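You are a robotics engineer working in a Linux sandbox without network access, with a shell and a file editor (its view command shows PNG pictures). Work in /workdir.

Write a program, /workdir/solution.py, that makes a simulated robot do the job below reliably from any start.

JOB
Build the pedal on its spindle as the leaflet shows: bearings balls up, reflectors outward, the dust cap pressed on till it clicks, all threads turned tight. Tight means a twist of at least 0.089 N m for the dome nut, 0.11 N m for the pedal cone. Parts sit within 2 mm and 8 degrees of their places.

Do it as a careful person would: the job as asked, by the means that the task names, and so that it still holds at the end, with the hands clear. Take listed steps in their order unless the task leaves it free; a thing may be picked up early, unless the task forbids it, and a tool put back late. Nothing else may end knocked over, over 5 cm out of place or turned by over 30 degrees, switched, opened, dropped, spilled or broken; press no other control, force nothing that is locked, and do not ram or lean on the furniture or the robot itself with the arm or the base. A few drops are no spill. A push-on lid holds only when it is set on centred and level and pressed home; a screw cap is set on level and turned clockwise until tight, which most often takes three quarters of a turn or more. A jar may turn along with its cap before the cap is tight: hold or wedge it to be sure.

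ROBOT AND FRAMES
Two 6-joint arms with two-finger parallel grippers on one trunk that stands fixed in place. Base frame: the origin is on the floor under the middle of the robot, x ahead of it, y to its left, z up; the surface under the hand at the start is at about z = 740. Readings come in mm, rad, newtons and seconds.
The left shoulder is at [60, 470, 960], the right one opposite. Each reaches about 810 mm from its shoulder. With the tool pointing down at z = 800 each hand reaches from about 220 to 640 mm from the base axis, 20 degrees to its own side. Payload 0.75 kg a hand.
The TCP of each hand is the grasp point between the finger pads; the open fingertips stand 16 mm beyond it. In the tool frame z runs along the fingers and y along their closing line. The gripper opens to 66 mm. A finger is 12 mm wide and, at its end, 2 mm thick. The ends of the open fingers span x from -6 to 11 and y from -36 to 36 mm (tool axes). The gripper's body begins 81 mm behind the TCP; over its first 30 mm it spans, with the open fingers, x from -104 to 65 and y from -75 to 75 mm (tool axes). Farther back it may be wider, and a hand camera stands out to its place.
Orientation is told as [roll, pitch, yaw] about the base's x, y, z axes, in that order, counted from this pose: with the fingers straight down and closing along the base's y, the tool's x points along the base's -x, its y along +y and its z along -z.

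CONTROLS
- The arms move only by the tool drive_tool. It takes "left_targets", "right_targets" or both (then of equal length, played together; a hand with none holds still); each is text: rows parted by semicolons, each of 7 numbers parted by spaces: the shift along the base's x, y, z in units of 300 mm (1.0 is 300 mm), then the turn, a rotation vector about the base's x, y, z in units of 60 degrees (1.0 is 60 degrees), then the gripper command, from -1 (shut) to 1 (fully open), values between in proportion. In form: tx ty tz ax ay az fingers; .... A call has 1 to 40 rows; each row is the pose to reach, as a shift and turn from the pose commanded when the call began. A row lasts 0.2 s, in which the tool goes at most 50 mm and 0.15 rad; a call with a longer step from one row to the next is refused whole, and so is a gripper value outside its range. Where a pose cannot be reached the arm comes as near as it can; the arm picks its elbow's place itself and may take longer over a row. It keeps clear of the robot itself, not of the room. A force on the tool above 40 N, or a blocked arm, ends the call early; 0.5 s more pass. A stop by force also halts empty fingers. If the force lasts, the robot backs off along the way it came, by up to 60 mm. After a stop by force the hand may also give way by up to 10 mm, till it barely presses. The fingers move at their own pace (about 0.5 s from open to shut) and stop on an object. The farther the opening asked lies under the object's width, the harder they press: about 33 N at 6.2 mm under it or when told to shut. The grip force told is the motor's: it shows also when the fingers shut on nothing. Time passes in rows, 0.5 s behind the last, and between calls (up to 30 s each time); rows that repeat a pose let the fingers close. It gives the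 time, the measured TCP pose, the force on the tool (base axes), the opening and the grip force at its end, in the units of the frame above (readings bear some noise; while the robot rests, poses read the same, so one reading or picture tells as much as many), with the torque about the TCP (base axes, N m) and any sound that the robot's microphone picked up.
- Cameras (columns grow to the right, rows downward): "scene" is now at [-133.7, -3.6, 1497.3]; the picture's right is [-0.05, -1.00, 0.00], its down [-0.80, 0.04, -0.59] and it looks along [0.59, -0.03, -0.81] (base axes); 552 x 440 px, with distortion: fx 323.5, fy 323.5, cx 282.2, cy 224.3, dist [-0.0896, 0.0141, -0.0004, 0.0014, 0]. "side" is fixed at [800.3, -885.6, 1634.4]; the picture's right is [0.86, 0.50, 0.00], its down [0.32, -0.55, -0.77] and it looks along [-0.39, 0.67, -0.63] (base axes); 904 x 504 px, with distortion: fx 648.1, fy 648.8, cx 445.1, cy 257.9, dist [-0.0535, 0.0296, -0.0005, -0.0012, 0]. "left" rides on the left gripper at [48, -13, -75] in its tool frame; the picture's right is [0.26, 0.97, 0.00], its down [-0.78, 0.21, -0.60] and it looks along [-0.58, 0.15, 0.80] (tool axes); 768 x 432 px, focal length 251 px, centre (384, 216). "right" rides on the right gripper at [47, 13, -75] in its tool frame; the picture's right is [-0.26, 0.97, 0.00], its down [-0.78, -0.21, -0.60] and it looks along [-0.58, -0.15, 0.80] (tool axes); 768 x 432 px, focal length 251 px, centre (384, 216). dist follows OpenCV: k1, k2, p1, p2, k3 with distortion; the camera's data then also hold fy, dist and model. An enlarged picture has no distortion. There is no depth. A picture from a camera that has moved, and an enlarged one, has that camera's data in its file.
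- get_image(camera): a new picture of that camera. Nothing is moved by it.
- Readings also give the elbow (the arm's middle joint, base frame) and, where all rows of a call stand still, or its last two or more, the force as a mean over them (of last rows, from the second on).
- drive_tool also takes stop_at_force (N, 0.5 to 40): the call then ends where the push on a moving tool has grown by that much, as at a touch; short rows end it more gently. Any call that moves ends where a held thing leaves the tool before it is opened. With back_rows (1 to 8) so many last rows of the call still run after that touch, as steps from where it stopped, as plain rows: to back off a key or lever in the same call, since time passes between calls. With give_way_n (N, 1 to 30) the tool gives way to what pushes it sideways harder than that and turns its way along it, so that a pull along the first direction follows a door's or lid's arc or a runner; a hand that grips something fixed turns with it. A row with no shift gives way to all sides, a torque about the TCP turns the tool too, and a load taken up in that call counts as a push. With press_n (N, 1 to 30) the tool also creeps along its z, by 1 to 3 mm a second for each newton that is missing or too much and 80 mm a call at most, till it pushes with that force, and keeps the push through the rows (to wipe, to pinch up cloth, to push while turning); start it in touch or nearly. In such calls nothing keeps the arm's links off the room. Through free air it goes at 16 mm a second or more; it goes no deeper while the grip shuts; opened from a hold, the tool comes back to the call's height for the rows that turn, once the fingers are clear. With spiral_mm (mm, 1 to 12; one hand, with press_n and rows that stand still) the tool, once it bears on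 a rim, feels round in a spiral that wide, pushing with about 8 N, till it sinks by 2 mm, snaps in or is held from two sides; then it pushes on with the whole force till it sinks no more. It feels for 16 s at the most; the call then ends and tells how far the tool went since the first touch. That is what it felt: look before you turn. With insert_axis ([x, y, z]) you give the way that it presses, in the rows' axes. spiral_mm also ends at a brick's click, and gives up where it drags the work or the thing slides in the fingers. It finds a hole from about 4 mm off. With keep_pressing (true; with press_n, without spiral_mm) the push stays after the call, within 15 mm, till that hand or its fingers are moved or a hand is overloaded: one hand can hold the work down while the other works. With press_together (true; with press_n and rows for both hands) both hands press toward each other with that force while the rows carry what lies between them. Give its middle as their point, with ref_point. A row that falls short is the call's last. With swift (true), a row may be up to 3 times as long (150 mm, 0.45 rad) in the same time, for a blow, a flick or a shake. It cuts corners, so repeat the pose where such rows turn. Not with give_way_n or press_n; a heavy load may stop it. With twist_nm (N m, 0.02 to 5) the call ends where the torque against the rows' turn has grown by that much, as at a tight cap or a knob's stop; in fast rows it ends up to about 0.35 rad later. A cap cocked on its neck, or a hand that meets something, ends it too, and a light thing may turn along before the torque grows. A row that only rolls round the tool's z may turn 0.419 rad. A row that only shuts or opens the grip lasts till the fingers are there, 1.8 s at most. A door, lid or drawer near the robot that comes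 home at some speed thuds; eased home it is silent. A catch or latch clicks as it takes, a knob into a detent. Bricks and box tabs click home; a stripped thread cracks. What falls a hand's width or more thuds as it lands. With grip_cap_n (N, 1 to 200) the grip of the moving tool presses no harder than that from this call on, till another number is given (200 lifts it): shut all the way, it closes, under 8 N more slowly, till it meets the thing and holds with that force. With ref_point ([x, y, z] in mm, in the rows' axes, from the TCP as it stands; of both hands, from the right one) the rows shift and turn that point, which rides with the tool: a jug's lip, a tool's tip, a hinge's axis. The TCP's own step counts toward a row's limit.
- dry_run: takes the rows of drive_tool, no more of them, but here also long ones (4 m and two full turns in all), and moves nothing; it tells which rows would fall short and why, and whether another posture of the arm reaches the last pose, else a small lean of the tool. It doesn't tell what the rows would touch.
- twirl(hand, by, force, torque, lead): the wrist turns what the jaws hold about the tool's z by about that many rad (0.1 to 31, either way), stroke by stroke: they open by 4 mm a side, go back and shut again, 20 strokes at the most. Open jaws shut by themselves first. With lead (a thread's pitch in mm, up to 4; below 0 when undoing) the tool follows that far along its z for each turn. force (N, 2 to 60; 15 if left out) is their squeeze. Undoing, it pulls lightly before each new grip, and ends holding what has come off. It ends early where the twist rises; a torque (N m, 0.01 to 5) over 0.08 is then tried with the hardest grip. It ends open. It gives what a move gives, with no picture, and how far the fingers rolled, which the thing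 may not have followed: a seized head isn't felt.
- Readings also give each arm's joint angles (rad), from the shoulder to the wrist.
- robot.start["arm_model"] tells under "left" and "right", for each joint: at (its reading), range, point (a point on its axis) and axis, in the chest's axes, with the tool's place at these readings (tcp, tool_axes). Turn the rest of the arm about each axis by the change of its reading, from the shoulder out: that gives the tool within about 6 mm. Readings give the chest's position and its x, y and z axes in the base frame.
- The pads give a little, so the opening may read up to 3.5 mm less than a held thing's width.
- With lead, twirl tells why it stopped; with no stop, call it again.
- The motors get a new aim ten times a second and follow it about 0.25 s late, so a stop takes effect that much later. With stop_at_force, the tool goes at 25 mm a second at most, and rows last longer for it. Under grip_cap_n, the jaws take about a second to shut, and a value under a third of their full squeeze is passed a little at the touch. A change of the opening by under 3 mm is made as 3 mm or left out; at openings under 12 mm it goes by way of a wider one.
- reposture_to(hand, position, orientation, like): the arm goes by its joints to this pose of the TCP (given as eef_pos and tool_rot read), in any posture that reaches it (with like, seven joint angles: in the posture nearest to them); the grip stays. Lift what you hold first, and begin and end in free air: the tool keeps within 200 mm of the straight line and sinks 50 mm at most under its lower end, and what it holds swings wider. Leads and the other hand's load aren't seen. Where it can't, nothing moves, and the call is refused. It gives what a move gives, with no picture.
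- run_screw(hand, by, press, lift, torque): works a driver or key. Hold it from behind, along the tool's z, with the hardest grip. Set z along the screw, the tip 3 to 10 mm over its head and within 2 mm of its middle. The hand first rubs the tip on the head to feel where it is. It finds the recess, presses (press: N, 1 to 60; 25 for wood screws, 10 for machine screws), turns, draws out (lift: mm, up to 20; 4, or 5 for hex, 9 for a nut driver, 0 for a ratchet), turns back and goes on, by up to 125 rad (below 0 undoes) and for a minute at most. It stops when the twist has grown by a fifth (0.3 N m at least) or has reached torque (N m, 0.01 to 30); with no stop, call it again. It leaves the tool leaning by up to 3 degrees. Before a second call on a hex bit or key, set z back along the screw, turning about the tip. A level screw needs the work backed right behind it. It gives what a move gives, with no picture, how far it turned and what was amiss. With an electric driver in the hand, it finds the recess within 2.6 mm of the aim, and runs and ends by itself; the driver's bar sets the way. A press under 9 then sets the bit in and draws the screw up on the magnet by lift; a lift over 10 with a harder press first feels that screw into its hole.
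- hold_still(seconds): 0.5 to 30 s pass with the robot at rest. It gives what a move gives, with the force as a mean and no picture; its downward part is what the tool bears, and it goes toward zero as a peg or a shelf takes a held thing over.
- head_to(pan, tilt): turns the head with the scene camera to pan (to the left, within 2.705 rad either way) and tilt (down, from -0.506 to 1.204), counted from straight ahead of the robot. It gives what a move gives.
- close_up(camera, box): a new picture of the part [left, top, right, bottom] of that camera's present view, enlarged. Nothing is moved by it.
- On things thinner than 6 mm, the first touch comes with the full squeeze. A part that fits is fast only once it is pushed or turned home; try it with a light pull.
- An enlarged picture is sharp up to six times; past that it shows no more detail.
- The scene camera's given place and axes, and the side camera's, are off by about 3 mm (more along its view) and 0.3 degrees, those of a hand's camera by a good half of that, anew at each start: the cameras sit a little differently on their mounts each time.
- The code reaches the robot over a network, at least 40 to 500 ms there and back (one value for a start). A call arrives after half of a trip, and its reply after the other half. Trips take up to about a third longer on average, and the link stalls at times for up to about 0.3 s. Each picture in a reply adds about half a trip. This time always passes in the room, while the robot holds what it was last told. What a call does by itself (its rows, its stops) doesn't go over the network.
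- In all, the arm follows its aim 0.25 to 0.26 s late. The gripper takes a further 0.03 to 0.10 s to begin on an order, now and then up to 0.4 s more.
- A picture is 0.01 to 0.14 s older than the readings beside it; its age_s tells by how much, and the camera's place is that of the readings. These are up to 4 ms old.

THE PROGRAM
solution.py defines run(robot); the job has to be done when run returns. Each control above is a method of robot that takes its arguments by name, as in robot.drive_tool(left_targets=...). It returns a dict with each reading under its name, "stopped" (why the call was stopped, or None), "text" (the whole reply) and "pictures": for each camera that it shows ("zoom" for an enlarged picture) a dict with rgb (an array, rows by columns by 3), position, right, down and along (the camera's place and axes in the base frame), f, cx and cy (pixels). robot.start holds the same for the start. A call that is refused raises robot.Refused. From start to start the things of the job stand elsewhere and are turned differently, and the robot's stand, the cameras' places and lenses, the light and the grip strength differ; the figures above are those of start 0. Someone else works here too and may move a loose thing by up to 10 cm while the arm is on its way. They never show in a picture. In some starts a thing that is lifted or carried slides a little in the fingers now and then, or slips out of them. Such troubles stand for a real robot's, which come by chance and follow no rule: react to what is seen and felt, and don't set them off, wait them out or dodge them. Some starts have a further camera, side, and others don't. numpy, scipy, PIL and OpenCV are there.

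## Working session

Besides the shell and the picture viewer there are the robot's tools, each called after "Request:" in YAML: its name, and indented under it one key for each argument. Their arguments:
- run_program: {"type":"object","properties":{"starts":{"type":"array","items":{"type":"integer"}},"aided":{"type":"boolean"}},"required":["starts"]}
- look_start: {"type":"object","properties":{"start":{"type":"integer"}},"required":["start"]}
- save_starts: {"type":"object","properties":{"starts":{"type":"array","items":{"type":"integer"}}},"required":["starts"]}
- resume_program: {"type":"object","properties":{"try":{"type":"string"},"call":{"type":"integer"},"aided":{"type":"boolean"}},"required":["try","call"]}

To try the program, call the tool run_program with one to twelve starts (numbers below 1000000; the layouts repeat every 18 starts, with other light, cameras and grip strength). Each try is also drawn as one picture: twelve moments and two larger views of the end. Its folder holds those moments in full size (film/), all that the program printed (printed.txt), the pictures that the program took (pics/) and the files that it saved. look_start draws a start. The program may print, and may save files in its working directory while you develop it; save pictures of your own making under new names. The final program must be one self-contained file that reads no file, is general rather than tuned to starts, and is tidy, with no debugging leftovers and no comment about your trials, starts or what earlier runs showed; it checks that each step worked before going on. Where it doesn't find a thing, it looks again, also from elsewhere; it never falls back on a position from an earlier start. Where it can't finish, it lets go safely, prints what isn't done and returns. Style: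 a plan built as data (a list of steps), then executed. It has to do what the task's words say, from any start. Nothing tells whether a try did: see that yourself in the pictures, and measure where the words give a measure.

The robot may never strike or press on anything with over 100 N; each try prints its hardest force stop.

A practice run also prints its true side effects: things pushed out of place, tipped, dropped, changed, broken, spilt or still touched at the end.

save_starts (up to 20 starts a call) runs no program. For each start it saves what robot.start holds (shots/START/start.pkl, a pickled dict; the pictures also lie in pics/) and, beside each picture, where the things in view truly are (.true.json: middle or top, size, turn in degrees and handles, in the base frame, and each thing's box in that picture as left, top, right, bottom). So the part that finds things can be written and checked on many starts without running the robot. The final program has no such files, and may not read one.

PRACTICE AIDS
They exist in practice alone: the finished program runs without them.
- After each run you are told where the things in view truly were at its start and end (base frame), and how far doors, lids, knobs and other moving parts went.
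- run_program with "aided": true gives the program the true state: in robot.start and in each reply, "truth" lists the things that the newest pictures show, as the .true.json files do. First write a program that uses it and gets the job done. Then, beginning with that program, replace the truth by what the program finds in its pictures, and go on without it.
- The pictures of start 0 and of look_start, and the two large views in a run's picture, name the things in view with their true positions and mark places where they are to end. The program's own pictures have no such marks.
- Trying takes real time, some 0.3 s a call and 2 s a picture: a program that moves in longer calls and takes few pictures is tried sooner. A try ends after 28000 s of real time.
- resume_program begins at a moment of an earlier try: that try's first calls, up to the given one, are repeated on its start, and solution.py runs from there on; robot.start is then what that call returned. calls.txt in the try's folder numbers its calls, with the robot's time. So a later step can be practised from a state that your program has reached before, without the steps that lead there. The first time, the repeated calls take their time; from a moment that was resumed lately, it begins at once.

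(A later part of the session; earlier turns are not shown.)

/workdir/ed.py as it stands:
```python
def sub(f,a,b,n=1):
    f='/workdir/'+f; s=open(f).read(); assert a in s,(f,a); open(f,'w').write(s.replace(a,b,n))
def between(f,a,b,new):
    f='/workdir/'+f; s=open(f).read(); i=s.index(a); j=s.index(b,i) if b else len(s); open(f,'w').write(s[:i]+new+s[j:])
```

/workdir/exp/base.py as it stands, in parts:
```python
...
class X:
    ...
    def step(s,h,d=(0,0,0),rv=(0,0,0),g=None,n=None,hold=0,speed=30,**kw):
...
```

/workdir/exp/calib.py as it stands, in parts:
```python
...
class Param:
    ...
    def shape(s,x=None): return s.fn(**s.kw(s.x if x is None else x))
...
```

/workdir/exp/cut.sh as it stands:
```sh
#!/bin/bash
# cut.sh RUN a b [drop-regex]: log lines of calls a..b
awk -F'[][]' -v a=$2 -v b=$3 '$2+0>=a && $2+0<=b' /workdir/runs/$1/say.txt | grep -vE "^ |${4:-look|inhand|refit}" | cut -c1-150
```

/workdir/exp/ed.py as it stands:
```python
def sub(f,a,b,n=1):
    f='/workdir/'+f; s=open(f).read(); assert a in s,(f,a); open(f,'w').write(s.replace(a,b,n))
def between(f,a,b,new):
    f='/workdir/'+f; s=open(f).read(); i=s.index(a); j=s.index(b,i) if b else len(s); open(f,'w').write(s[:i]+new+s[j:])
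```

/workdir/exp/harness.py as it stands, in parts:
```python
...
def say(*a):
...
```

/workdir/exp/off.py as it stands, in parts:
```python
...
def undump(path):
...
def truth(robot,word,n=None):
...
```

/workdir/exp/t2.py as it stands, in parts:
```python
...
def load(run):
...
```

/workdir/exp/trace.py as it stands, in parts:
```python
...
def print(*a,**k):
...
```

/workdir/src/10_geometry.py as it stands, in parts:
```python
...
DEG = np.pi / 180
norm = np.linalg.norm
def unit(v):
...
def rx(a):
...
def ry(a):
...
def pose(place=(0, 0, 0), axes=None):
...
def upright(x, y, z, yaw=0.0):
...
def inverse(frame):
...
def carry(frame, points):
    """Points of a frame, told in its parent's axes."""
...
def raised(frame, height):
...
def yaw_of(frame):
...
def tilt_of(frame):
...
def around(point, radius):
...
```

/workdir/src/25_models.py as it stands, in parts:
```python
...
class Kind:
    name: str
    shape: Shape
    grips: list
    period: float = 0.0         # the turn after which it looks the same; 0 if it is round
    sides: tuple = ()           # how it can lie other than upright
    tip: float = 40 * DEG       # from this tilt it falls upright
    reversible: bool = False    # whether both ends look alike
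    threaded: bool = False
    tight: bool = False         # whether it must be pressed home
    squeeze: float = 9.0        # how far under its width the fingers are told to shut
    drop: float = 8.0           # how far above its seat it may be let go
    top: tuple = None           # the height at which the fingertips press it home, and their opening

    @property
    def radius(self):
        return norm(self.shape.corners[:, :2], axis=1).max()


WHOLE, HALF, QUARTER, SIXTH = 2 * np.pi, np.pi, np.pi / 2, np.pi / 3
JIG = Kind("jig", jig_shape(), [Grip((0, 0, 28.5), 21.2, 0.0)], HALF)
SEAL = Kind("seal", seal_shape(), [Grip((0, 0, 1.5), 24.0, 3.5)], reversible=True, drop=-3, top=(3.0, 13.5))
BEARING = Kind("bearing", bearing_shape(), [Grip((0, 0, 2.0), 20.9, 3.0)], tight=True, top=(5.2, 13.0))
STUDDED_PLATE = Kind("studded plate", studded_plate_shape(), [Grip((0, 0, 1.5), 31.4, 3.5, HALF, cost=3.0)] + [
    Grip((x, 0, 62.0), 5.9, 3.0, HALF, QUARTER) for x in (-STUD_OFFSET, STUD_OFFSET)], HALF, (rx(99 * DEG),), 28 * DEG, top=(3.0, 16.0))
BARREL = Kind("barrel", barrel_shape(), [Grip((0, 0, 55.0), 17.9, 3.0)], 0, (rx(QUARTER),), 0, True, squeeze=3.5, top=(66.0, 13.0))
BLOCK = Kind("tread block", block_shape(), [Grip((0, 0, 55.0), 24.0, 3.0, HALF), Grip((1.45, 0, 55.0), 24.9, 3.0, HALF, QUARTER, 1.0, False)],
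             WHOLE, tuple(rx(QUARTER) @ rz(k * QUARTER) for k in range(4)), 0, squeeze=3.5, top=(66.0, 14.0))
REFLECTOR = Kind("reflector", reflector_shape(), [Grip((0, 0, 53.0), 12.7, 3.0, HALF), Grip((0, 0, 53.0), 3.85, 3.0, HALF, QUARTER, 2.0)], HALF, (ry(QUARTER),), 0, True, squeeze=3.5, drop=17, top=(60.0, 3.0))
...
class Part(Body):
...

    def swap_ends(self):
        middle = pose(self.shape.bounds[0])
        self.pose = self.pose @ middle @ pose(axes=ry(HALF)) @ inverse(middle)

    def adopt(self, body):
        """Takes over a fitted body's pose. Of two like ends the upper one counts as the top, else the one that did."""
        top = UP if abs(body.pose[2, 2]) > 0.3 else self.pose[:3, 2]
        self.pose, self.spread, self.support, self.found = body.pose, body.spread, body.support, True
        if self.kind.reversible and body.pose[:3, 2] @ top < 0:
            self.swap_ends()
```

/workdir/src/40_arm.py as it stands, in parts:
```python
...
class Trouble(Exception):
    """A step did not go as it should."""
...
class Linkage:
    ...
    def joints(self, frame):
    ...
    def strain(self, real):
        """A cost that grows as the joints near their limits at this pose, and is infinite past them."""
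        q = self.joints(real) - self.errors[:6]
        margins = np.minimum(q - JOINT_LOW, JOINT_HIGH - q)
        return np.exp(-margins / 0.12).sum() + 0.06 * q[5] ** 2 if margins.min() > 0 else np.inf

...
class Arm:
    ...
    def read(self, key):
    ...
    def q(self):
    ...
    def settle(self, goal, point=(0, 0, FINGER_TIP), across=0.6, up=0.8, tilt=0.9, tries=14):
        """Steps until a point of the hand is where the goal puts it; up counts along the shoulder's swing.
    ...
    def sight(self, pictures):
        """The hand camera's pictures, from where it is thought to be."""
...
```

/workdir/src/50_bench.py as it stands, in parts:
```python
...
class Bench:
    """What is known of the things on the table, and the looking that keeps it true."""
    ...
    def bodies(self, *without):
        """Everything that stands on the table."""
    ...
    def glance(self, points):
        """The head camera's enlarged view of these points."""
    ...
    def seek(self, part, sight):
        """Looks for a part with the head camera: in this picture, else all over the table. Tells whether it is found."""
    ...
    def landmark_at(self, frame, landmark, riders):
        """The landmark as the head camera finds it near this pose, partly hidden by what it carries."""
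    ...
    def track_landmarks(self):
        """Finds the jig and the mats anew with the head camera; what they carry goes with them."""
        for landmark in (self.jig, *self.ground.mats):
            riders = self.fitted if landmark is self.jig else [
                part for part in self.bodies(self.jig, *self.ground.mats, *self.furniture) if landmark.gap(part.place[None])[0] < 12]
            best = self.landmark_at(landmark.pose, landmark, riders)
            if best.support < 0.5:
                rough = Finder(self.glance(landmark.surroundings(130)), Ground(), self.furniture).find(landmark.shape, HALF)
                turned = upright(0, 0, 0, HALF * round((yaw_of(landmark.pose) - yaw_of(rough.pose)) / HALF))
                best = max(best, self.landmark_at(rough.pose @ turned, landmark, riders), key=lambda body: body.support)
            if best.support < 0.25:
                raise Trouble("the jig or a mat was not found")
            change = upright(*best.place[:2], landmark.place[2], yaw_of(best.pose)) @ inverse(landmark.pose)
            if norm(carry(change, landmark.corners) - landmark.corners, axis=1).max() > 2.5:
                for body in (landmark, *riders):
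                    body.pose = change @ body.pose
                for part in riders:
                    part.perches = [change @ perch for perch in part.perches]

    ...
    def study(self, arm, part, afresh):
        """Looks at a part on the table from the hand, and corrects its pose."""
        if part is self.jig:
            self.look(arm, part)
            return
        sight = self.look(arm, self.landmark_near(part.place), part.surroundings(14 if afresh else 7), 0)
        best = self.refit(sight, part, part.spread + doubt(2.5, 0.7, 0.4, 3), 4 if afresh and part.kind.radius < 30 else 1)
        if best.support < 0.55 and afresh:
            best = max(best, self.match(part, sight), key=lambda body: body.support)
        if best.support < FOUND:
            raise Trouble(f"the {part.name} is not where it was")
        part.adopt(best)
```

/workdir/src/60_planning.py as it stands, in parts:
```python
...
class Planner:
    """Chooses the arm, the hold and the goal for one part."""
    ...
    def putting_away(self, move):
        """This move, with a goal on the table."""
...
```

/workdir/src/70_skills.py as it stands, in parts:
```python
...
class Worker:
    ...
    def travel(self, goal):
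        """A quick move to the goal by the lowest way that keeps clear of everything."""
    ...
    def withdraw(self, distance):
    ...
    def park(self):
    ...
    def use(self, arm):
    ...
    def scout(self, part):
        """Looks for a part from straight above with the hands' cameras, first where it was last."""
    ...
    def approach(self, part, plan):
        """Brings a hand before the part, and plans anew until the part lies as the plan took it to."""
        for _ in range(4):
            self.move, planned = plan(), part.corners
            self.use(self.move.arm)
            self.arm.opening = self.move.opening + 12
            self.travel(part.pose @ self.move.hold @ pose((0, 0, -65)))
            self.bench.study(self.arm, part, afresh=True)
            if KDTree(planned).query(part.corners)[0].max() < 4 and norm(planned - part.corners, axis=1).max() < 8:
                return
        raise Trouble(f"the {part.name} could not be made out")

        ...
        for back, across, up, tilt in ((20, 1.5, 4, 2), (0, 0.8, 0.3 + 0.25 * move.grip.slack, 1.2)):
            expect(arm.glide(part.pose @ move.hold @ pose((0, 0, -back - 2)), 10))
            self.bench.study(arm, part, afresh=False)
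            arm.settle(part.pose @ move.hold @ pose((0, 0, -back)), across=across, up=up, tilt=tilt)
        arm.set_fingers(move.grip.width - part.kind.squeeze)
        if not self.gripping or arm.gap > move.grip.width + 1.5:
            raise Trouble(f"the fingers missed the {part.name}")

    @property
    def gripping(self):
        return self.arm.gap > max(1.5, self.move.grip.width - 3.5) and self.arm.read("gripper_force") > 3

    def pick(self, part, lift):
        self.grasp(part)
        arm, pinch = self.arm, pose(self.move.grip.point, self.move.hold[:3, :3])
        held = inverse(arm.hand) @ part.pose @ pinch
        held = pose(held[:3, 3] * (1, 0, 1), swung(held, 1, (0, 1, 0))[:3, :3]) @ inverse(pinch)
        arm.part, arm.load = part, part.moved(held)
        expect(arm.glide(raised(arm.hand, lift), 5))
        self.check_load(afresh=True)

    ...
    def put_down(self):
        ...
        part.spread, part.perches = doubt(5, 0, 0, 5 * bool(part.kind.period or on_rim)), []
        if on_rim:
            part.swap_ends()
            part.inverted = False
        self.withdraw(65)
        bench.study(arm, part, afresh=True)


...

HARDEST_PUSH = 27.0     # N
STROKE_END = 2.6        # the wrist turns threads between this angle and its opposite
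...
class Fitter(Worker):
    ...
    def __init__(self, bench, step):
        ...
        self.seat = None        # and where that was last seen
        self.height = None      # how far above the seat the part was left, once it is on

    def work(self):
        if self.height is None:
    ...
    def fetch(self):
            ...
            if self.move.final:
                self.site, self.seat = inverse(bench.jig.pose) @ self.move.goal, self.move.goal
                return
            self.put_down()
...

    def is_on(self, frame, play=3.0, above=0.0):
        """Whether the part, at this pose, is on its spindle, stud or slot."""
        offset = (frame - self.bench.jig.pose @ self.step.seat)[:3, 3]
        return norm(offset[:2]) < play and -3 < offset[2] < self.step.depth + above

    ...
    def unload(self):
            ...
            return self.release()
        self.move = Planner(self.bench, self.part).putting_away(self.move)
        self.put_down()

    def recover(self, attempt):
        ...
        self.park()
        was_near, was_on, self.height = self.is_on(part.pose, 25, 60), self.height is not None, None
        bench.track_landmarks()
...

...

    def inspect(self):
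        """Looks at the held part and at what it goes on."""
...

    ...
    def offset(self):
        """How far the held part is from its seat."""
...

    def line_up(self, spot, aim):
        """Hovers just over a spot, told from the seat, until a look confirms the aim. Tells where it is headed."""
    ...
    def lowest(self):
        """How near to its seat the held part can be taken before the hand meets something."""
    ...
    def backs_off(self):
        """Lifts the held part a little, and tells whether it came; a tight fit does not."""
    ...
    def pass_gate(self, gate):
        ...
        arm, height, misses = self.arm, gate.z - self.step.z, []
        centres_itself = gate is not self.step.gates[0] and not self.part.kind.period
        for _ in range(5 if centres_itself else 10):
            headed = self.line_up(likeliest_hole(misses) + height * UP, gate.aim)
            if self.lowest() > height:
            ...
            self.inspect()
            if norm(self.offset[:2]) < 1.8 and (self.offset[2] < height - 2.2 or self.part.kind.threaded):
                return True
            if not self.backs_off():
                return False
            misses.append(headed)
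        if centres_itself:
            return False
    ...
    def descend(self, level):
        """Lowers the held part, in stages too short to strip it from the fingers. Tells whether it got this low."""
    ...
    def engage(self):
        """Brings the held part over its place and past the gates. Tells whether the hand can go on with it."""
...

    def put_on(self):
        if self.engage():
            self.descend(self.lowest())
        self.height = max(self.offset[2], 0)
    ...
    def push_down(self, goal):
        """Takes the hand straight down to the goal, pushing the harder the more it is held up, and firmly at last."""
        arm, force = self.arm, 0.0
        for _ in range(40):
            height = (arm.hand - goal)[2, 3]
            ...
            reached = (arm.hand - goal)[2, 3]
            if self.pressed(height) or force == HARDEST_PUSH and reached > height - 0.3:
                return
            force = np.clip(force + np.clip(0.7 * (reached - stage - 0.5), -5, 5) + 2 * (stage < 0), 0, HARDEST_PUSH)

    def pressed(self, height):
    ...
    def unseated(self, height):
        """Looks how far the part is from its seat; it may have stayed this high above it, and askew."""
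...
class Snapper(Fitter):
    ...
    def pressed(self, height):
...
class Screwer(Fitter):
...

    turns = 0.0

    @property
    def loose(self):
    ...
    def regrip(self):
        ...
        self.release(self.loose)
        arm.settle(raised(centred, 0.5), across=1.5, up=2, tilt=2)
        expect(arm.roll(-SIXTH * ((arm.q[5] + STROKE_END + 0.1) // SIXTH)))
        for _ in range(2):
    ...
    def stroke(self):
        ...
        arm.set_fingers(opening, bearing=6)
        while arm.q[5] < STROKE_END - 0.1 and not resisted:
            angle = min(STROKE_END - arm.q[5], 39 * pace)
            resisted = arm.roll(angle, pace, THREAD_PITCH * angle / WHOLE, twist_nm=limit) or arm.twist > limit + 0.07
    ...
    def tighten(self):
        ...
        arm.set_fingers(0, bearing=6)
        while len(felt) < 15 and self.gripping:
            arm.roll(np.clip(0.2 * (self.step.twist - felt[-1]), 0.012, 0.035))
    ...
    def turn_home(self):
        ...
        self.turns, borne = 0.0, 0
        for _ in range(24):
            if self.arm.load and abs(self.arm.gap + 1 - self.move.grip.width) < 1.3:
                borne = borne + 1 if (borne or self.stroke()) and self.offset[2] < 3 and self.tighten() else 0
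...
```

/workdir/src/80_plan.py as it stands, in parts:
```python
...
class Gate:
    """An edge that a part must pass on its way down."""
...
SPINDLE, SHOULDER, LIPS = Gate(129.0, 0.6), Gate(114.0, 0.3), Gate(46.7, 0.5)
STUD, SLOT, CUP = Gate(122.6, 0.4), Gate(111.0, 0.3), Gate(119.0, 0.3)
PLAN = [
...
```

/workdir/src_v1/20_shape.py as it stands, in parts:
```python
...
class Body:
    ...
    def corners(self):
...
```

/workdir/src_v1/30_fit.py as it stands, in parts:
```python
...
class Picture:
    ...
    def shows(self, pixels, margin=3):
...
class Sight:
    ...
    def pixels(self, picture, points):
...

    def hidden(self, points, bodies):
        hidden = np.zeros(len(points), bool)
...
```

```bash
cd /workdir && python3 - <<'E'
from ed import *
f='src/70_skills.py'
sub(f,'''        return self.arm.gap > max(1.5, self.move.grip.width - 3.5) and self.arm.read("gripper_force") > 3
''','''        """Whether the part keeps the fingers apart; they may have slackened without losing it."""
        return self.arm.gap > max(1.5, self.move.grip.width - (3.5 if self.arm.read("gripper_force") > 3 else 1.5))
''',1)
sub(f,'HARDEST_PUSH = 27.0 ','HARDEST_PUSH = 32.0 ',1)
sub(f,'''        arm, force = self.arm, 0.0
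        for _ in range(40):''','''        arm, force, stalls = self.arm, 0.0, 0
        for _ in range(50):''',1)
sub(f,'''            if self.pressed(height) or force == HARDEST_PUSH and reached > height - 0.3:
                return
''','''            stalls = stalls + 1 if force == HARDEST_PUSH and reached > height - 0.3 else 0
            if self.pressed(height) or stalls == 2:
                return
''',1)
sub(f,'''        centres_itself = gate is not self.step.gates[0] and not self.part.kind.period
        for _ in range(5 if centres_itself else 10):
            headed =''','''        centres_itself = gate is not self.step.gates[0] and self.part.kind.tries
        while len(misses) < (centres_itself or 10) and self.steerable:
            headed =''',1)
sub(f,'''            if norm(self.offset[:2]) < 1.8 and (self.offset[2] < height - 2.2 or self.part.kind.threaded):
                return True
            if not self.backs_off():
                return False
            misses.append(headed)
''','''            if norm(self.offset[:2]) < 1.8 and self.part.kind.threaded or norm(self.offset[:2]) < 2.5 and self.offset[2] < height - 2.2:
                return True
            misses.append(headed)
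            if len(misses) == centres_itself or not self.backs_off():
                return False
''',1)
sub(f,'''    def line_up(self, spot, aim):''','''    @property
    def steerable(self):
        """Whether the wrist stays bent, and so keeps all its freedoms, with the held part upright."""
        return self.arm.linkage.joints(raised(self.seat, self.offset[2]) @ inverse(self.arm.load.pose))[4] > 0.13

    def line_up(self, spot, aim):''',1)
sub(f,'''        if self.engage():
            self.descend(self.lowest())''','''        if self.engage() and not self.part.kind.tight:
            self.descend(self.lowest())''',1)
f='src/25_models.py'
sub(f,'''    squeeze: float = 9.0 ''','''    tries: int = 0              # after so many at the spindle's shoulder it is let go to find its own way
    squeeze: float = 9.0 ''',1)
sub(f,'reversible=True, drop=-3,','reversible=True, tries=2, drop=-3,',1)
sub(f,'tight=True, top','tight=True, tries=1, top',1)
sub(f,'0, True, squeeze=3.5, top=(66.0, 13.0))','0, True, tries=5, squeeze=3.5, top=(66.0, 13.0))',1)
sub('src/40_arm.py','''        return np.exp(-margins / 0.12).sum() + 0.06 * q[5] ** 2 if margins.min() > 0 else np.inf''','''        if margins.min() <= 0:
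            return np.inf
        return np.exp(-margins / 0.12).sum() + 2 * np.exp(-(q[4] / 0.4) ** 2) + 0.06 * q[5] ** 2''',1)
sub('src/40_arm.py','"""A cost that grows as the joints near their limits at this pose, and is infinite past them."""','"""A cost that grows as the wrist straightens or the joints near their limits, and is infinite past them."""',1)
sub('src/80_plan.py','Gate(111.0, 0.3)','Gate(110.3, 0.3)',1)
E
cat /tmp/d1.log /tmp/d2.log | tail -5; ls dumps; exp/cut.sh 041_start70 222 345 'bands|inhand|look|refit|settle' | cut -c1-125 | grep -E "push|NOTE|SEATED|TROUBLE|!" | awk '{print $1,$9,$10,$11,$12,$13,$14,$15,$16,$17}' | tr '\n' ';' | cut -c1-3000
```

```text
039_start1
039_start11
039_start13
039_start2
039_start3
039_start4
039_start5
039_start7
041_start69
041_start70
[223]         ;[234] -0.1 73.4 1.9 -4.7 -0.0] TRUE [0 0 114];[241] F [2 2 8] 13.3 push 0 z 117.0;[242] F [4 6 20] 13.1 push 3 z 115.2;[243] F [4 6 23] 13.1 push 7 z 114.7;[244] F [4 4 24] 13.1 push 12 z 113.2;[245] F [-5 -8 21] 13.1 push 17 z 110.7;[246] F [-1 -0 26] 13.1 push 21 z 106.4;[247] F [-3 -6 24] 13.1 push 24 z 105.2;[248] F [-3 -7 23] 13.1 push 27 z 104.9;[248] 0.0] [-3 -7 23]     ;[252] 0.0 0.0 0.0 0.0 0.0] TRUE [0 -1 102];[252] seat        ;[262] -0.2 62.9 0.6 -4.1 0.0] TRUE [0 -1 102];[275] hand): the held thing left the tool; the commanded;[275] the held thing left the tool; the commanded pose;[286] 0.6 59.0 4.9 -5.7 0.1] TRUE [0 0 102];[291] F [4 6 18] 13.3 push 0 z 104.7;[292] F [3 3 21] 13.3 push 3 z 104.1;[293] F [1 4 22] 13.3 push 8 z 101.9;[294] F [-1 -4 21] 13.3 push 13 z 100.6;[295] F [-1 0 24] 13.3 push 18 z 96.2;[296] F [-4 -6 23] 13.3 push 21 z 92.2;[297] F [-5 -8 22] 13.3 push 24 z 85.9;[298] F [5 8 27] 13.3 push 24 z 81.1;[299] F [3 6 25] 13.3 push 25 z 75.3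;[300] F [5 9 27] 13.3 push 25 z 71.4;[301] F [-4 -7 25] 13.3 push 26 z 69.8;[302] F [-1 -1 26] 13.3 push 27 z 68.7;[303] F [-5 -7 23] 13.3 push 27 z 65.9;[304] F [4 8 25] 13.3 push 27 z 61.2;[305] F [-2 -3 25] 13.3 push 26 z 56.6;[306] F [-5 -7 25] 13.3 push 26 z 54.4;[307] F [-4 -7 26] 13.3 push 27 z 53.1;[308] F [0 -0 26] 13.3 push 27 z 51.6;[309] F [2 6 25] 13.3 push 27 z 45.2;[310] F [6 8 28] 13.3 push 25 z 42.6;[311] F [-5 -6 24] 13.3 push 27 z 42.5;[311] -0.2] [-5 -6 24]     ;[315] -0.1 -0.4 0.6 -0.3 0.0] TRUE [0 0 40];
```

```bash
cd /workdir && python3 - <<'E'
from ed import *
f='src/70_skills.py'
sub(f,'''        self.height = None      # how far above the seat the part was left, once it is on
''','''        self.height = None      # how far above the seat the part was left, once it is on
        self.delivery = None    # the move that took it toward the pedal, while it may be there
''',1)
sub(f,'''                self.site, self.seat = inverse(bench.jig.pose) @ self.move.goal, self.move.goal
''','''                self.delivery, self.seat, self.site = self.move, self.move.goal, inverse(bench.jig.pose) @ self.move.goal
''',1)
sub(f,'''    def is_on(self, frame, play=3.0, above=0.0):''','''    def is_on(self, frame, above=0.0):''',1)
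sub(f,'norm(offset[:2]) < play and','norm(offset[:2]) < 3 and',1)
sub(f,'''        self.move = Planner(self.bench, self.part).putting_away(self.move)
''','''        self.delivery, self.move = None, Planner(self.bench, self.part).putting_away(self.move)
''',1)
between(f,'''        was_near, was_on, self.height =''','''    def inspect(self):''','''        was_on, self.height = self.height is not None, None
        bench.track_landmarks()
        if self.arm.load or part.seat is not None:
            return
        if self.delivery and self.seen_on():
            if not was_on or part.kind.threaded or part.kind.tight:
                self.height = max(0, part.corners[:, 2].max() - carry(self.seat, part.shape.corners)[:, 2].max())
            return
        self.park()
        if not bench.seek(part, bench.glance(around(part.place, 130))) or attempt % 3 == 0:
            self.scout(part)

    def seen_on(self):
        """Goes to look whether the part has stayed on the pedal."""
        self.move, self.seat, last = self.delivery, self.bench.jig.pose @ self.site, self.part.pose
        self.use(self.move.arm)
        self.travel(raised(self.seat, self.step.depth + 25) @ self.move.hold)
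        if self.unseated(self.step.depth) == np.inf or not self.is_on(self.part.pose, 2):
            self.delivery, self.part.pose = None, last
        return bool(self.delivery)

''')
sub(f,'''    turns = 0.0

''','''    turns = 0.0         # that the part has been given
    taken_at = None     # the hand's reading when it last took the part

''',1)
sub(f,'''    def put_on(self):
        self.engage()
''','''    @property
    def holds_fast(self):
        """Whether the part sits squarely in the fingers and is not working its way out of them."""
        arm = self.arm
        return bool(arm.load) and abs(arm.gap + 1 - self.move.grip.width) < 1.3 and norm((arm.told - self.taken_at)[:2, 3]) < 2.2

    def put_on(self):
        self.engage()
''',1)
sub(f,'''        arm.settle(raised(centred, 0.5), across=1.5, up=2, tilt=2)
''','''        if norm((centred - self.seat)[:2, 3]) > 2.8:
            self.withdraw(18)
        else:
            arm.settle(raised(centred, 0.5), across=1.5, up=2, tilt=2)
''',1)
sub(f,'''        while arm.q[5] < STROKE_END - 0.1 and not resisted:
            angle = min(STROKE_END - arm.q[5], 39 * pace)''','''        while arm.q[5] < STROKE_END - 0.1 and self.holds_fast and not resisted:
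            angle = min(STROKE_END - arm.q[5], 21.5 * pace)''',1)
sub(f,'while len(felt) < 15 and self.gripping:','while len(felt) < 15 and self.holds_fast:',1)
sub(f,'''        for _ in range(24):
            if self.arm.load and abs(self.arm.gap + 1 - self.move.grip.width) < 1.3:''','''        for _ in range(28):
            self.taken_at = self.arm.told
            if self.holds_fast:''',1)
f='src/50_bench.py'
sub(f,'''                turned = upright(0, 0, 0, HALF * round((yaw_of(landmark.pose) - yaw_of(rough.pose)) / HALF))
                best = max(best, self.landmark_at(rough.pose @ turned, landmark, riders), key=lambda body: body.support)
''','''                least = HALF * round((yaw_of(landmark.pose) - yaw_of(rough.pose)) / HALF)
                for yaw, lead in ((least, 0), (least + HALF, 0.06)):
                    other = self.landmark_at(rough.pose @ upright(0, 0, 0, yaw), landmark, riders)
                    best = other if other.support > best.support + lead else best
''',1)
E
cd exp; cat > nut5.py <<'E'
"drift of the hand within each grip of the threads"
from dev import *
import glob,re
for d in sorted(glob.glob(f'/workdir/runs/{sys.argv[1]}*')):
    S={int(m[2]):int(m[1]) for m in re.finditer(r'\[(\d+)\] ===== (\d+)',open(d+'/say.txt').read())}
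    if 13 not in S: continue
    o=[]; p0=None; mx=0
    for e in load(os.path.basename(d))[1:]:
        if e['n']<S[13] or e['call']!='drive_tool': continue
        h='left' if 'left_targets' in e['kw'] else 'right'; p=np.array(e[h+'_eef_pos'])
        if 'twist_nm' in e['kw']: mx=max(mx,np.linalg.norm((p-p0)[:2]))
        elif mx: o.append(f'{mx:.1f}'); mx=0
        else: p0=p
    print(d[-2:],*o)
E
python3 nut5.py 041; ls ../dumps
```

```text
54 1.1 0.3 0.4 0.8 0.7 0.8 1.5 0.7 0.2 1.2 1.1 1.6 0.6 1.1 0.9 0.9 1.2 1.0 0.8 0.4 0.5 0.4 0.6 0.7 0.9 0.7
56 1.3 2.0 0.8 1.0 0.5 1.4 0.9 0.4 0.5 0.6 0.6 0.4 0.6 0.6 0.3 1.5 0.7 0.1 0.2 0.2 0.6 0.3 0.6 0.5
60 0.8 0.9 0.6 0.4 0.3 1.3 0.7 0.6 0.6 1.1 0.8 0.5 0.4 0.9 1.2 0.2 1.0 0.2 0.6 2.9
62 0.4 0.7 0.3 0.7 0.4 0.7 1.0 0.8 1.1 0.6 1.2 0.8 0.2 0.5 0.9 0.6 0.3 0.5 1.2 0.8 0.2 1.1 0.3
63 1.3 0.7 0.6 0.3 0.7 1.1 0.5 0.9 0.3 0.6 1.5 0.8 0.5 0.8 0.5 0.9 0.7 0.4 0.4 0.7 1.3 0.8 0.7 0.7
64 0.5 0.6 0.7 1.8 1.4 1.5 1.6 1.1 0.3 0.2 1.6 0.6 0.7 0.9 1.6 2.2 1.8 9.1 0.2 0.4 0.1 0.6 0.1 0.4 0.6 1.1 0.2 0.5 1.6 0.1
67 0.4 0.6 0.1 0.6 1.2 0.8 0.9 0.5 0.2 0.6 0.5 0.8 0.1 1.1 0.9 0.3 0.6 0.8 1.7 0.6 0.3 0.1 0.4 0.4 0.2 0.4 1.4 0.7 0.6 0.7 0.7 1.1 0.6 2.7 1.7 1.6 1.2 0.1 2.3
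70 1.0 0.6 0.4 0.8 0.7 0.6 1.1 0.6 0.3 1.0 0.6 0.7 0.9 1.2 0.9 0.5 2.4 0.5 0.3 0.4 0.6 0.2 0.3 0.1 0.2 0.3 0.9
71 0.8 0.2 0.9 0.5 0.4 0.3 1.3 0.6 0.2 0.2 0.6 0.5 0.1 0.4 0.6 1.5 0.6 0.9 0.1 2.5 1.3 0.1
039_start1
039_start11
039_start13
039_start2
039_start3
039_start4
039_start5
039_start7
041_start69
041_start70
```

```bash
cd /workdir && sleep 240; cat /tmp/d1.log /tmp/d2.log | tail -5; ls dumps | tail -7; ls dumps/041_start69 | grep -E "^0(4[5-9]|5|60)" | grep -E "study|unseat" | tr '\n' ' '; ls dumps/041_start68 | grep -E "unseat" | tr '\n' ' '; exp/cut.sh 041_start68 815 870 'bands|look|settle' | cut -c1-125 | head -50
```

```text
039_start3
039_start4
039_start5
039_start7
041_start64
041_start69
041_start70
0452_study.pkl 0455_study.pkl 0460_study.pkl 0492_unseated.pkl 0498_study.pkl 0501_study.pkl 0504_study.pkl 0508_study.pkl 0533_study.pkl 0536_study.pkl 0539_study.pkl 0542_study.pkl 0557_study.pkl 0560_study.pkl 0563_study.pkl 0567_study.pkl 0605_unseated.pkl [818]   inhand washer 0.76 [-0.3 0.1 0.4 0.1 -0.3 -0.0] at [3.7 0.1 14.5]
[818]   refit outer plate 0.65 [-0.0 0.3 -0.0 0.0 -0.0 -1.5]
[818]   >> off seat [0.1 0.6 11.2 0.5 0.1 -0.7] gates [8.6] TRUE [-18 -24 125] tilt 1 yaw -92
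[821]   inhand washer 0.77 [-0.3 0.0 0.4 0.6 -0.1 -0.0] at [3.7 0.1 14.5]
[821]   refit outer plate 0.68 [0.0 0.3 -0.0 0.0 0.0 -1.7]
[821]   >> off seat [0.2 0.8 11.3 0.5 0.0 -0.1] gates [8.6] TRUE [-18 -24 125] tilt 1 yaw -92
[825]   inhand washer 0.23 [0.8 -0.1 0.2 0.3 0.5 0.0] at [4.8 -0.1 14.3]
[825]   inhand washer 0.31 [5.7 -0.1 0.6 -3.1 -0.8 -0.0] at [9.6 -0.1 14.7]
[825] TROUBLE the washer does not sit right in the fingers
[825] PRINT fit the second washer: the washer does not sit right in the fingers
[825] RECOVER 1 TRUE [-18 -24 121] tilt 41 yaw -92
[826]   fingers 23.9 -> 24.0 0.1N [-0.2 -0.2 -0.3 -0.0 0.0 -0.0]
[827]   glide [-0.1 1.2 -1.2 -0.4 -0.0 0.2] F [-2 -2 -9] 24.0
[828]   travel [300 -480 1010] miss [0 1 0 0 0 -0] cpu 0.0
[834] TRACK [0 0 0] [0 0 0] [0 0 0] jig at [353 -25] 56 [([349.0, -27.0], 56.0)] [0.13, 0.18, 0.17, 0.37, 0.58, 0.58]
[836]   travel [337 -48 902] miss [1 3 3 0 -0 0] cpu 0.0
[838]   refit washer 0.33 [-0.2 -0.3 -1.3 0.8 -0.7 -0.0]
[838]   refit washer 0.35 [-0.3 -0.5 -2.3 9.9 -8.1 -0.0]
[838]   refit washer 0.26 [-0.7 -0.6 -3.1 15.1 -13.1 -0.1]
[838]   refit washer 0.24 [-0.8 0.7 -1.2 -14.8 0.7 0.0]
[838]   SEATED inf from 9 washer 0.88 [0.0 0.0 0.0 0.0 0.0 0.0] TRUE [-18 -24 121] tilt 52 yaw -90
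[839]   travel [300 -480 1010] miss [-0 1 -2 0 0 -0] cpu 0.0
[841]   match washer 0.14 [283 -180 739] tilt 36
[842]   match washer 0.17 [290 -322 740] tilt 0
[843]   match washer 0.08 [239 -15 738] tilt 5
[844]   match washer 0.34 [693 -132 738] tilt 26
[845]   match washer 0.31 [692 -130 738] tilt 26
[846]   match washer 0.00 [437 -31 740] tilt 0
[847]   match washer 0.16 [233 -336 740] tilt 0
[848]   match washer 0.14 [346 -372 740] tilt 0
[849]   match washer 0.00 [217 581 740] tilt 0
[850]   match washer 0.22 [660 227 740] tilt 19
[852]   travel [322 -59 941] miss [-0 1 -1 -0 0 -0] cpu 0.0
[854]   match washer 0.25 [278 -86 740] tilt 0
[855]   travel [300 -480 1010] miss [-0 -0 -2 -0 0 0] cpu 0.0
[858]   travel [291 -15 942] miss [-0 0 2 -0 -0 -0] cpu 0.0
[860]   match washer 0.25 [248 -47 739] tilt 25
[861]   travel [452 -10 942] miss [1 -1 -2 0 0 0] cpu 0.0
[863]   match washer 0.00 [367 54 740] tilt 0
[864]   travel [300 480 1010] miss [-1 0 -2 -0 0 -0] cpu 0.0
[867]   travel [280 -171 941] miss [1 1 -0 0 0 -0] cpu 0.0
[869]   match washer 0.26 [245 -164 740] tilt 0
[870]   travel [426 -164 941] miss [-2 -3 2 -0 0 0] cpu 0.0ls: cannot access 'dumps/041_start68': No such file or directory
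```

```bash
cd /workdir/exp && cat > b5.py <<'E'
exec(open('/workdir/exp/off.py').read())
import glob
def feat(b,sight,part,tag):
    pic=sight.pictures[-1]; others=b.bodies(part)
    def cols(P):
        P=carry(part.pose,np.array(P,float)); px=sight.pixels(pic,P); ok=pic.shows(px)&~sight.hidden(P,others)
        sm=cv2.GaussianBlur(pic.light,(0,0),2); px=np.int32(px[ok]); return sm[px[:,1],px[:,0]].mean(1)
    slot=cols([(x,y,66) for x in(8,9.5,11) for y in(-6,-3,0,3,6)]+[(13,y,66) for y in(-3,0,3)])
    face=cols([(x,y,66) for x in(8,9.5,11) for y in(-10.5,-8.5,8.5,10.5)])
    m,t=truth(b.robot,'block'); t=min(t,key=lambda t:norm(t['centre']-part.middle))
    d=abs(slot-np.median(face)) if len(face) and len(slot) else np.zeros(1)
    print(tag,f"tilt {t['tilt']} est {tilt_of(part.pose)/DEG:.0f} sup {part.support:.2f} n {len(slot)},{len(face)} facing {unit(sight.pose[:3,3]-carry(part.pose,(9,0,66)))@part.pose[:3,:3]} face sd {face.std():.3f} slot dev mean {d.mean():.3f} p80 {np.percentile(d,80):.3f} max {d.max():.3f}")
_look=Bench.look
def look(s,*a,**k): s.last=_look(s,*a,**k); return s.last
Bench.look=look
for run in sys.argv[1:]:
  for f in sorted(glob.glob(f'/workdir/dumps/{run}/*_study.pkl')+glob.glob(f'/workdir/dumps/{run}/*_unseated.pkl')):
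    w,a,k,robot=undump(f); b=getattr(w,'bench',w); part=a[1] if 'study' in f else w.part
    if part.kind is not BLOCK: continue
    try: (w.study if 'study' in f else w.unseated)(*a,**k)
    except Exception as e: print(e); continue
    feat(b,b.last,part,f[-22:-4])
E
python3 b5.py 041_start69 041_start70 039_start1 039_start3 039_start11 2>&1 | grep -v Warn | cut -c1-170
```

```text
start69/0452_study tilt 0 est 0 sup 0.90 n 18,12 facing [0.24 0.11 0.97] face sd 0.020 slot dev mean 0.382 p80 0.488 max 0.663
start69/0455_study tilt 0 est 0 sup 0.89 n 18,12 facing [0.33 0.12 0.93] face sd 0.029 slot dev mean 0.345 p80 0.414 max 0.578
start69/0460_study tilt 0 est 0 sup 0.89 n 18,12 facing [0.42 0.16 0.9 ] face sd 0.028 slot dev mean 0.284 p80 0.333 max 0.505
rt69/0492_unseated tilt 0 est 0 sup 0.75 n 18,12 facing [0.31 0.14 0.94] face sd 0.098 slot dev mean 0.224 p80 0.271 max 0.323
start69/0498_study tilt 0 est 0 sup 0.90 n 18,12 facing [-0.14  0.31  0.94] face sd 0.053 slot dev mean 0.579 p80 0.844 max 0.907
start69/0501_study tilt 0 est 0 sup 0.91 n 18,12 facing [-0.34 -0.09  0.94] face sd 0.016 slot dev mean 0.365 p80 0.602 max 0.844
start69/0504_study tilt 0 est 0 sup 0.86 n 18,12 facing [-0.49 -0.11  0.87] face sd 0.084 slot dev mean 0.583 p80 0.742 max 0.863
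start69/0508_study tilt 0 est 0 sup 0.88 n 18,12 facing [-0.56 -0.15  0.82] face sd 0.087 slot dev mean 0.573 p80 0.714 max 0.755
start69/0533_study tilt 90 est 90 sup 0.72 n 18,12 facing [0.91 0.1  0.39] face sd 0.037 slot dev mean 0.036 p80 0.051 max 0.125
start69/0536_study tilt 90 est 90 sup 0.74 n 18,12 facing [0.92 0.09 0.39] face sd 0.034 slot dev mean 0.031 p80 0.041 max 0.114
start69/0539_study tilt 90 est 90 sup 0.71 n 18,12 facing [0.95 0.16 0.26] face sd 0.026 slot dev mean 0.042 p80 0.041 max 0.182
start69/0542_study tilt 90 est 90 sup 0.63 n 18,12 facing [0.97 0.16 0.16] face sd 0.041 slot dev mean 0.063 p80 0.094 max 0.267
start69/0557_study tilt 180 est 0 sup 0.68 n 18,12 facing [0.95 0.09 0.32] face sd 0.007 slot dev mean 0.040 p80 0.017 max 0.217
start69/0560_study tilt 180 est 0 sup 0.82 n 18,12 facing [-0.34 -0.09  0.94] face sd 0.033 slot dev mean 0.017 p80 0.023 max 0.032
start69/0563_study tilt 180 est 0 sup 0.78 n 18,12 facing [-0.48 -0.11  0.87] face sd 0.017 slot dev mean 0.010 p80 0.015 max 0.022
start69/0567_study tilt 180 est 0 sup 0.79 n 18,12 facing [-0.56 -0.14  0.82] face sd 0.023 slot dev mean 0.026 p80 0.037 max 0.062
rt69/0605_unseated tilt 180 est 0 sup 0.69 n 16,12 facing [-0.45 -0.11  0.89] face sd 0.071 slot dev mean 0.078 p80 0.125 max 0.178
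start70/0445_study tilt 0 est 0 sup 0.90 n 18,12 facing [-0.5  -0.08  0.86] face sd 0.039 slot dev mean 0.731 p80 0.826 max 0.892
start70/0448_study tilt 0 est 0 sup 0.87 n 18,12 facing [-0.61 -0.11  0.78] face sd 0.077 slot dev mean 0.781 p80 0.859 max 0.901
start70/0451_study tilt 0 est 0 sup 0.87 n 18,12 facing [-0.67 -0.14  0.73] face sd 0.131 slot dev mean 0.816 p80 0.841 max 0.864
rt70/0488_unseated tilt 0 est 0 sup 0.80 n 15,12 facing [-0.6  -0.12  0.79] face sd 0.023 slot dev mean 0.785 p80 0.909 max 1.146
start70/0495_study tilt 0 est 0 sup 0.92 n 18,12 facing [0.22 0.09 0.97] face sd 0.055 slot dev mean 0.520 p80 0.570 max 0.607
start70/0498_study tilt 0 est 0 sup 0.88 n 18,12 facing [0.31 0.13 0.94] face sd 0.175 slot dev mean 0.274 p80 0.327 max 0.382
start70/0501_study tilt 0 est 0 sup 0.86 n 18,12 facing [0.38 0.16 0.91] face sd 0.139 slot dev mean 0.161 p80 0.213 max 0.250
rt70/0543_unseated tilt 0 est 0 sup 0.82 n 18,12 facing [0.28 0.09 0.95] face sd 0.176 slot dev mean 0.356 p80 0.432 max 0.482
_start1/0391_study tilt 0 est 0 sup 0.94 n 18,12 facing [-0.65 -0.09  0.75] face sd 0.042 slot dev mean 0.598 p80 0.912 max 0.988
_start1/0394_study tilt 0 est 0 sup 0.92 n 18,12 facing [-0.74 -0.1   0.66] face sd 0.043 slot dev mean 0.756 p80 0.874 max 0.936
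_start1/0397_study tilt 0 est 0 sup 0.90 n 18,12 facing [-0.8  -0.11  0.59] face sd 0.049 slot dev mean 0.940 p80 1.008 max 1.081
art1/0425_unseated tilt 0 est 0 sup 0.78 n 12,12 facing [-0.69 -0.11  0.71] face sd 0.021 slot dev mean 0.672 p80 0.856 max 0.917
_start1/0431_study tilt 0 est 0 sup 0.91 n 18,12 facing [0.24 0.06 0.97] face sd 0.080 slot dev mean 0.584 p80 0.668 max 0.736
_start1/0434_study tilt 0 est 0 sup 0.90 n 18,12 facing [0.33 0.11 0.94] face sd 0.044 slot dev mean 0.539 p80 0.644 max 0.757
_start1/0437_study tilt 0 est 0 sup 0.87 n 18,12 facing [0.41 0.13 0.9 ] face sd 0.049 slot dev mean 0.449 p80 0.573 max 0.629
art1/0472_unseated tilt 0 est 0 sup 0.82 n 18,12 facing [0.31 0.07 0.95] face sd 0.054 slot dev mean 0.501 p80 0.522 max 0.541
art1/0483_unseated tilt 0 est 0 sup 0.80 n 18,12 facing [0.26 0.09 0.96] face sd 0.051 slot dev mean 0.584 p80 0.603 max 0.621
_start3/0416_study tilt 0 est 0 sup 0.86 n 18,12 facing [-0.35 -0.1   0.93] face sd 0.041 slot dev mean 0.663 p80 0.767 max 0.791
_start3/0419_study tilt 0 est 0 sup 0.87 n 18,12 facing [-0.47 -0.12  0.88] face sd 0.107 slot dev mean 0.883 p80 1.121 max 1.126
_start3/0422_study tilt 0 est 0 sup 0.87 n 18,12 facing [-0.55 -0.14  0.83] face sd 0.062 slot dev mean 1.067 p80 1.525 max 1.651
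art3/0468_unseated tilt 1 est 0 sup 0.84 n 18,12 facing [-0.35 -0.21  0.91] face sd 0.017 slot dev mean 0.343 p80 0.544 max 0.616
_start3/0474_study tilt 0 est 0 sup 0.89 n 18,12 facing [-0.5  -0.11  0.86] face sd 0.015 slot dev mean 0.672 p80 0.700 max 0.738
_start3/0477_study tilt 0 est 0 sup 0.87 n 18,12 facing [-0.59 -0.11  0.8 ] face sd 0.090 slot dev mean 0.695 p80 0.735 max 0.755
_start3/0481_study tilt 0 est 0 sup 0.85 n 18,12 facing [-0.67 -0.16  0.73] face sd 0.124 slot dev mean 0.736 p80 0.815 max 0.898
art3/0510_unseated tilt 1 est 1 sup 0.73 n 16,12 facing [-0.55 -0.1   0.83] face sd 0.036 slot dev mean 0.907 p80 0.964 max 0.974
start11/0276_study tilt 0 est 0 sup 0.91 n 18,12 facing [0.26 0.11 0.96] face sd 0.047 slot dev mean 0.360 p80 0.459 max 0.647
start11/0279_study tilt 0 est 0 sup 0.88 n 18,12 facing [0.33 0.11 0.94] face sd 0.064 slot dev mean 0.344 p80 0.430 max 0.607
start11/0283_study tilt 0 est 0 sup 0.87 n 18,12 facing [0.41 0.13 0.9 ] face sd 0.092 slot dev mean 0.274 p80 0.351 max 0.501
rt11/0315_unseated tilt 1 est 0 sup 0.73 n 18,12 facing [0.3  0.11 0.95] face sd 0.132 slot dev mean 0.311 p80 0.362 max 0.462
start11/0321_study tilt 0 est 0 sup 0.87 n 18,12 facing [-0.36 -0.09  0.93] face sd 0.059 slot dev mean 0.795 p80 0.959 max 0.963
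start11/0324_study tilt 0 est 0 sup 0.86 n 18,12 facing [-0.48 -0.1   0.87] face sd 0.041 slot dev mean 0.972 p80 1.227 max 1.231
start11/0327_study tilt 0 est 0 sup 0.84 n 18,12 facing [-0.58 -0.12  0.81] face sd 0.037 slot dev mean 0.991 p80 1.310 max 1.321
rt11/0384_unseated tilt 0 est 0 sup 0.76 n 16,12 facing [-0.46 -0.11  0.88] face sd 0.074 slot dev mean 1.066 p80 1.565 max 1.580
```

```bash
cd /workdir && python3 - <<'E'
from ed import *
f='src/25_models.py'
sub(f,'''    top: tuple = None ''','''    mouth: tuple = ()           # points in an opening that only its top has, and points beside it
    top: tuple = None ''',1)
sub(f,'''0, squeeze=3.5, top=(66.0, 14.0))''','''0, squeeze=3.5, top=(66.0, 14.0),
             mouth=tuple(list(itertools.product((8, 9.5, 11), across, (66,))) for across in ((-6, -3, 0, 3, 6), (-10.5, -8.5, 8.5, 10.5))))''',1)
sub(f,'pose(axes=ry(HALF))','pose(axes=rx(HALF))',1)
sub(f,'''    def swap_ends(self):''','''    @property
    def lying(self):
        return self.pose[2, 2] < 0.5

    def swap_ends(self):''',1)
sub(f,'''    def adopt(self, body):''','''    def note_ends(self, inverted):
        """Notes what is known of its ends. If it lies on its side, the other end can count as its top at once."""
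        self.inverted = inverted and not self.lying
        if inverted and self.lying:
            self.swap_ends()

    def adopt(self, body):''',1)
sub('src/70_skills.py','''        if on_rim:
            part.swap_ends()
            part.inverted = False
''','''        part.note_ends(part.inverted)
''',1)
sub('src/70_skills.py','''            self.move, planned = plan(), part.corners
''','''            self.move, planned, inverted = plan(), part.corners, part.inverted
''',1)
sub('src/70_skills.py','''            if KDTree(planned).query(part.corners)[0].max() < 4 and norm(planned - part.corners, axis=1).max() < 8:
''','''            moved = max(2 * KDTree(planned).query(part.corners)[0].max(), norm(planned - part.corners, axis=1).max())
            if moved < 8 and part.inverted == inverted:
''',1)
sub('src/30_fit.py','''    def hidden(self, points, bodies):''','''    def brightness(self, points, bodies):
        """The last picture's log brightness at those of the points that are in plain view."""
        picture = self.pictures[-1]
        pixels = self.pixels(picture, points)
        columns, rows = np.int32(pixels[picture.shows(pixels) & ~self.hidden(points, bodies)]).T
        return cv2.GaussianBlur(picture.light.mean(2), (0, 0), 2)[rows, columns]

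    def hidden(self, points, bodies):''',1)
sub('src/50_bench.py','''            raise Trouble(f"the {part.name} is not where it was")
        part.adopt(best)
''','''            raise Trouble(f"the {part.name} is not where it was")
        part.adopt(best)
        if afresh and part.kind.mouth:
            inside, beside = (sight.brightness(carry(part.pose, points), self.bodies()) for points in part.kind.mouth)
            if min(len(inside), len(beside)) > 5:
                part.note_ends(np.mean(abs(inside - np.median(beside))) < 0.12)
''',1)
E
cd exp; cat dev.py | head -20; sed -i 's/    feat(b,b.last,part,f\[-22:-4\])/    print(f[-22:-4],part.inverted,part.pose[:3,2],[len(b.last.brightness(carry(part.pose,p),b.bodies())) for p in part.kind.mouth])/' b5.py; python3 b5.py 041_start69; ls ../dumps/041_start68 | grep unseat | tail -3
```

```text
import sys,glob,os,pickle,json,time
sys.path.insert(0,'/workdir/exp')
from ld import *
for _f in sorted(glob.glob('/workdir/src/[0-9]*.py')): exec(compile(open(_f).read(),_f,'exec'))
np.set_printoptions(suppress=True,linewidth=170,precision=2)
def draw(sight,bodies,k=0,others=(),scale=1,gamma=1.0):
    p=sight.pictures[k]; im=cv2.cvtColor(p.rgb,cv2.COLOR_RGB2BGR)
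    if gamma!=1: im=(255*(im/255.)**gamma).astype(np.uint8)
    im=cv2.resize(im,None,fx=scale,fy=scale,interpolation=cv2.INTER_CUBIC)
    for b in bodies:
        P,px,n,w,_=sight.samples(b,p,[*bodies,*others])
        for u in px: cv2.circle(im,tuple(int(v) for v in np.round(((u+.5)*scale-.5)*16)),16,(0,255,0),-1,cv2.LINE_AA,4)
    return im
def tile(ims,out,cols=2,labels=None):
    h=max(i.shape[0] for i in ims); w=max(i.shape[1] for i in ims); rows=(len(ims)+cols-1)//cols
    M=np.zeros((rows*h,cols*w,3),np.uint8)
    for k,i in enumerate(ims):
        i=i.copy()
        if labels: cv2.putText(i,str(labels[k]),(5,18),0,0.55,(0,255,255),1)
        M[(k//cols)*h:(k//cols)*h+i.shape[0],(k%cols)*w:(k%cols)*w+i.shape[1]]=i
start69/0452_study False [-0.  0.  1.] [15, 12]
start69/0455_study False [-0.  0.  1.] [15, 12]
start69/0460_study False [-0.  0.  1.] [15, 12]
rt69/0492_unseated False [-0.    0.01  1.  ] [15, 12]
start69/0498_study False [-0.  0.  1.] [15, 12]
start69/0501_study False [0. 0. 1.] [15, 12]
start69/0504_study False [0. 0. 1.] [15, 12]
start69/0508_study False [0. 0. 1.] [15, 12]
start69/0533_study False [-0.99  0.12 -0.  ] [9, 0]
start69/0536_study False [-0.99  0.12 -0.  ] [9, 0]
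start69/0539_study False [ 0.99 -0.11  0.  ] [15, 12]
start69/0542_study False [ 0.99 -0.11  0.01] [15, 12]
start69/0557_study True [-0.    0.01  1.  ] [15, 12]
start69/0560_study True [0. 0. 1.] [15, 12]
start69/0563_study False [0. 0. 1.] [15, 12]
start69/0567_study False [0. 0. 1.] [15, 12]
rt69/0605_unseated False [-0.    0.01  1.  ] [13, 12]ls: cannot access '../dumps/041_start68': No such file or directory
```

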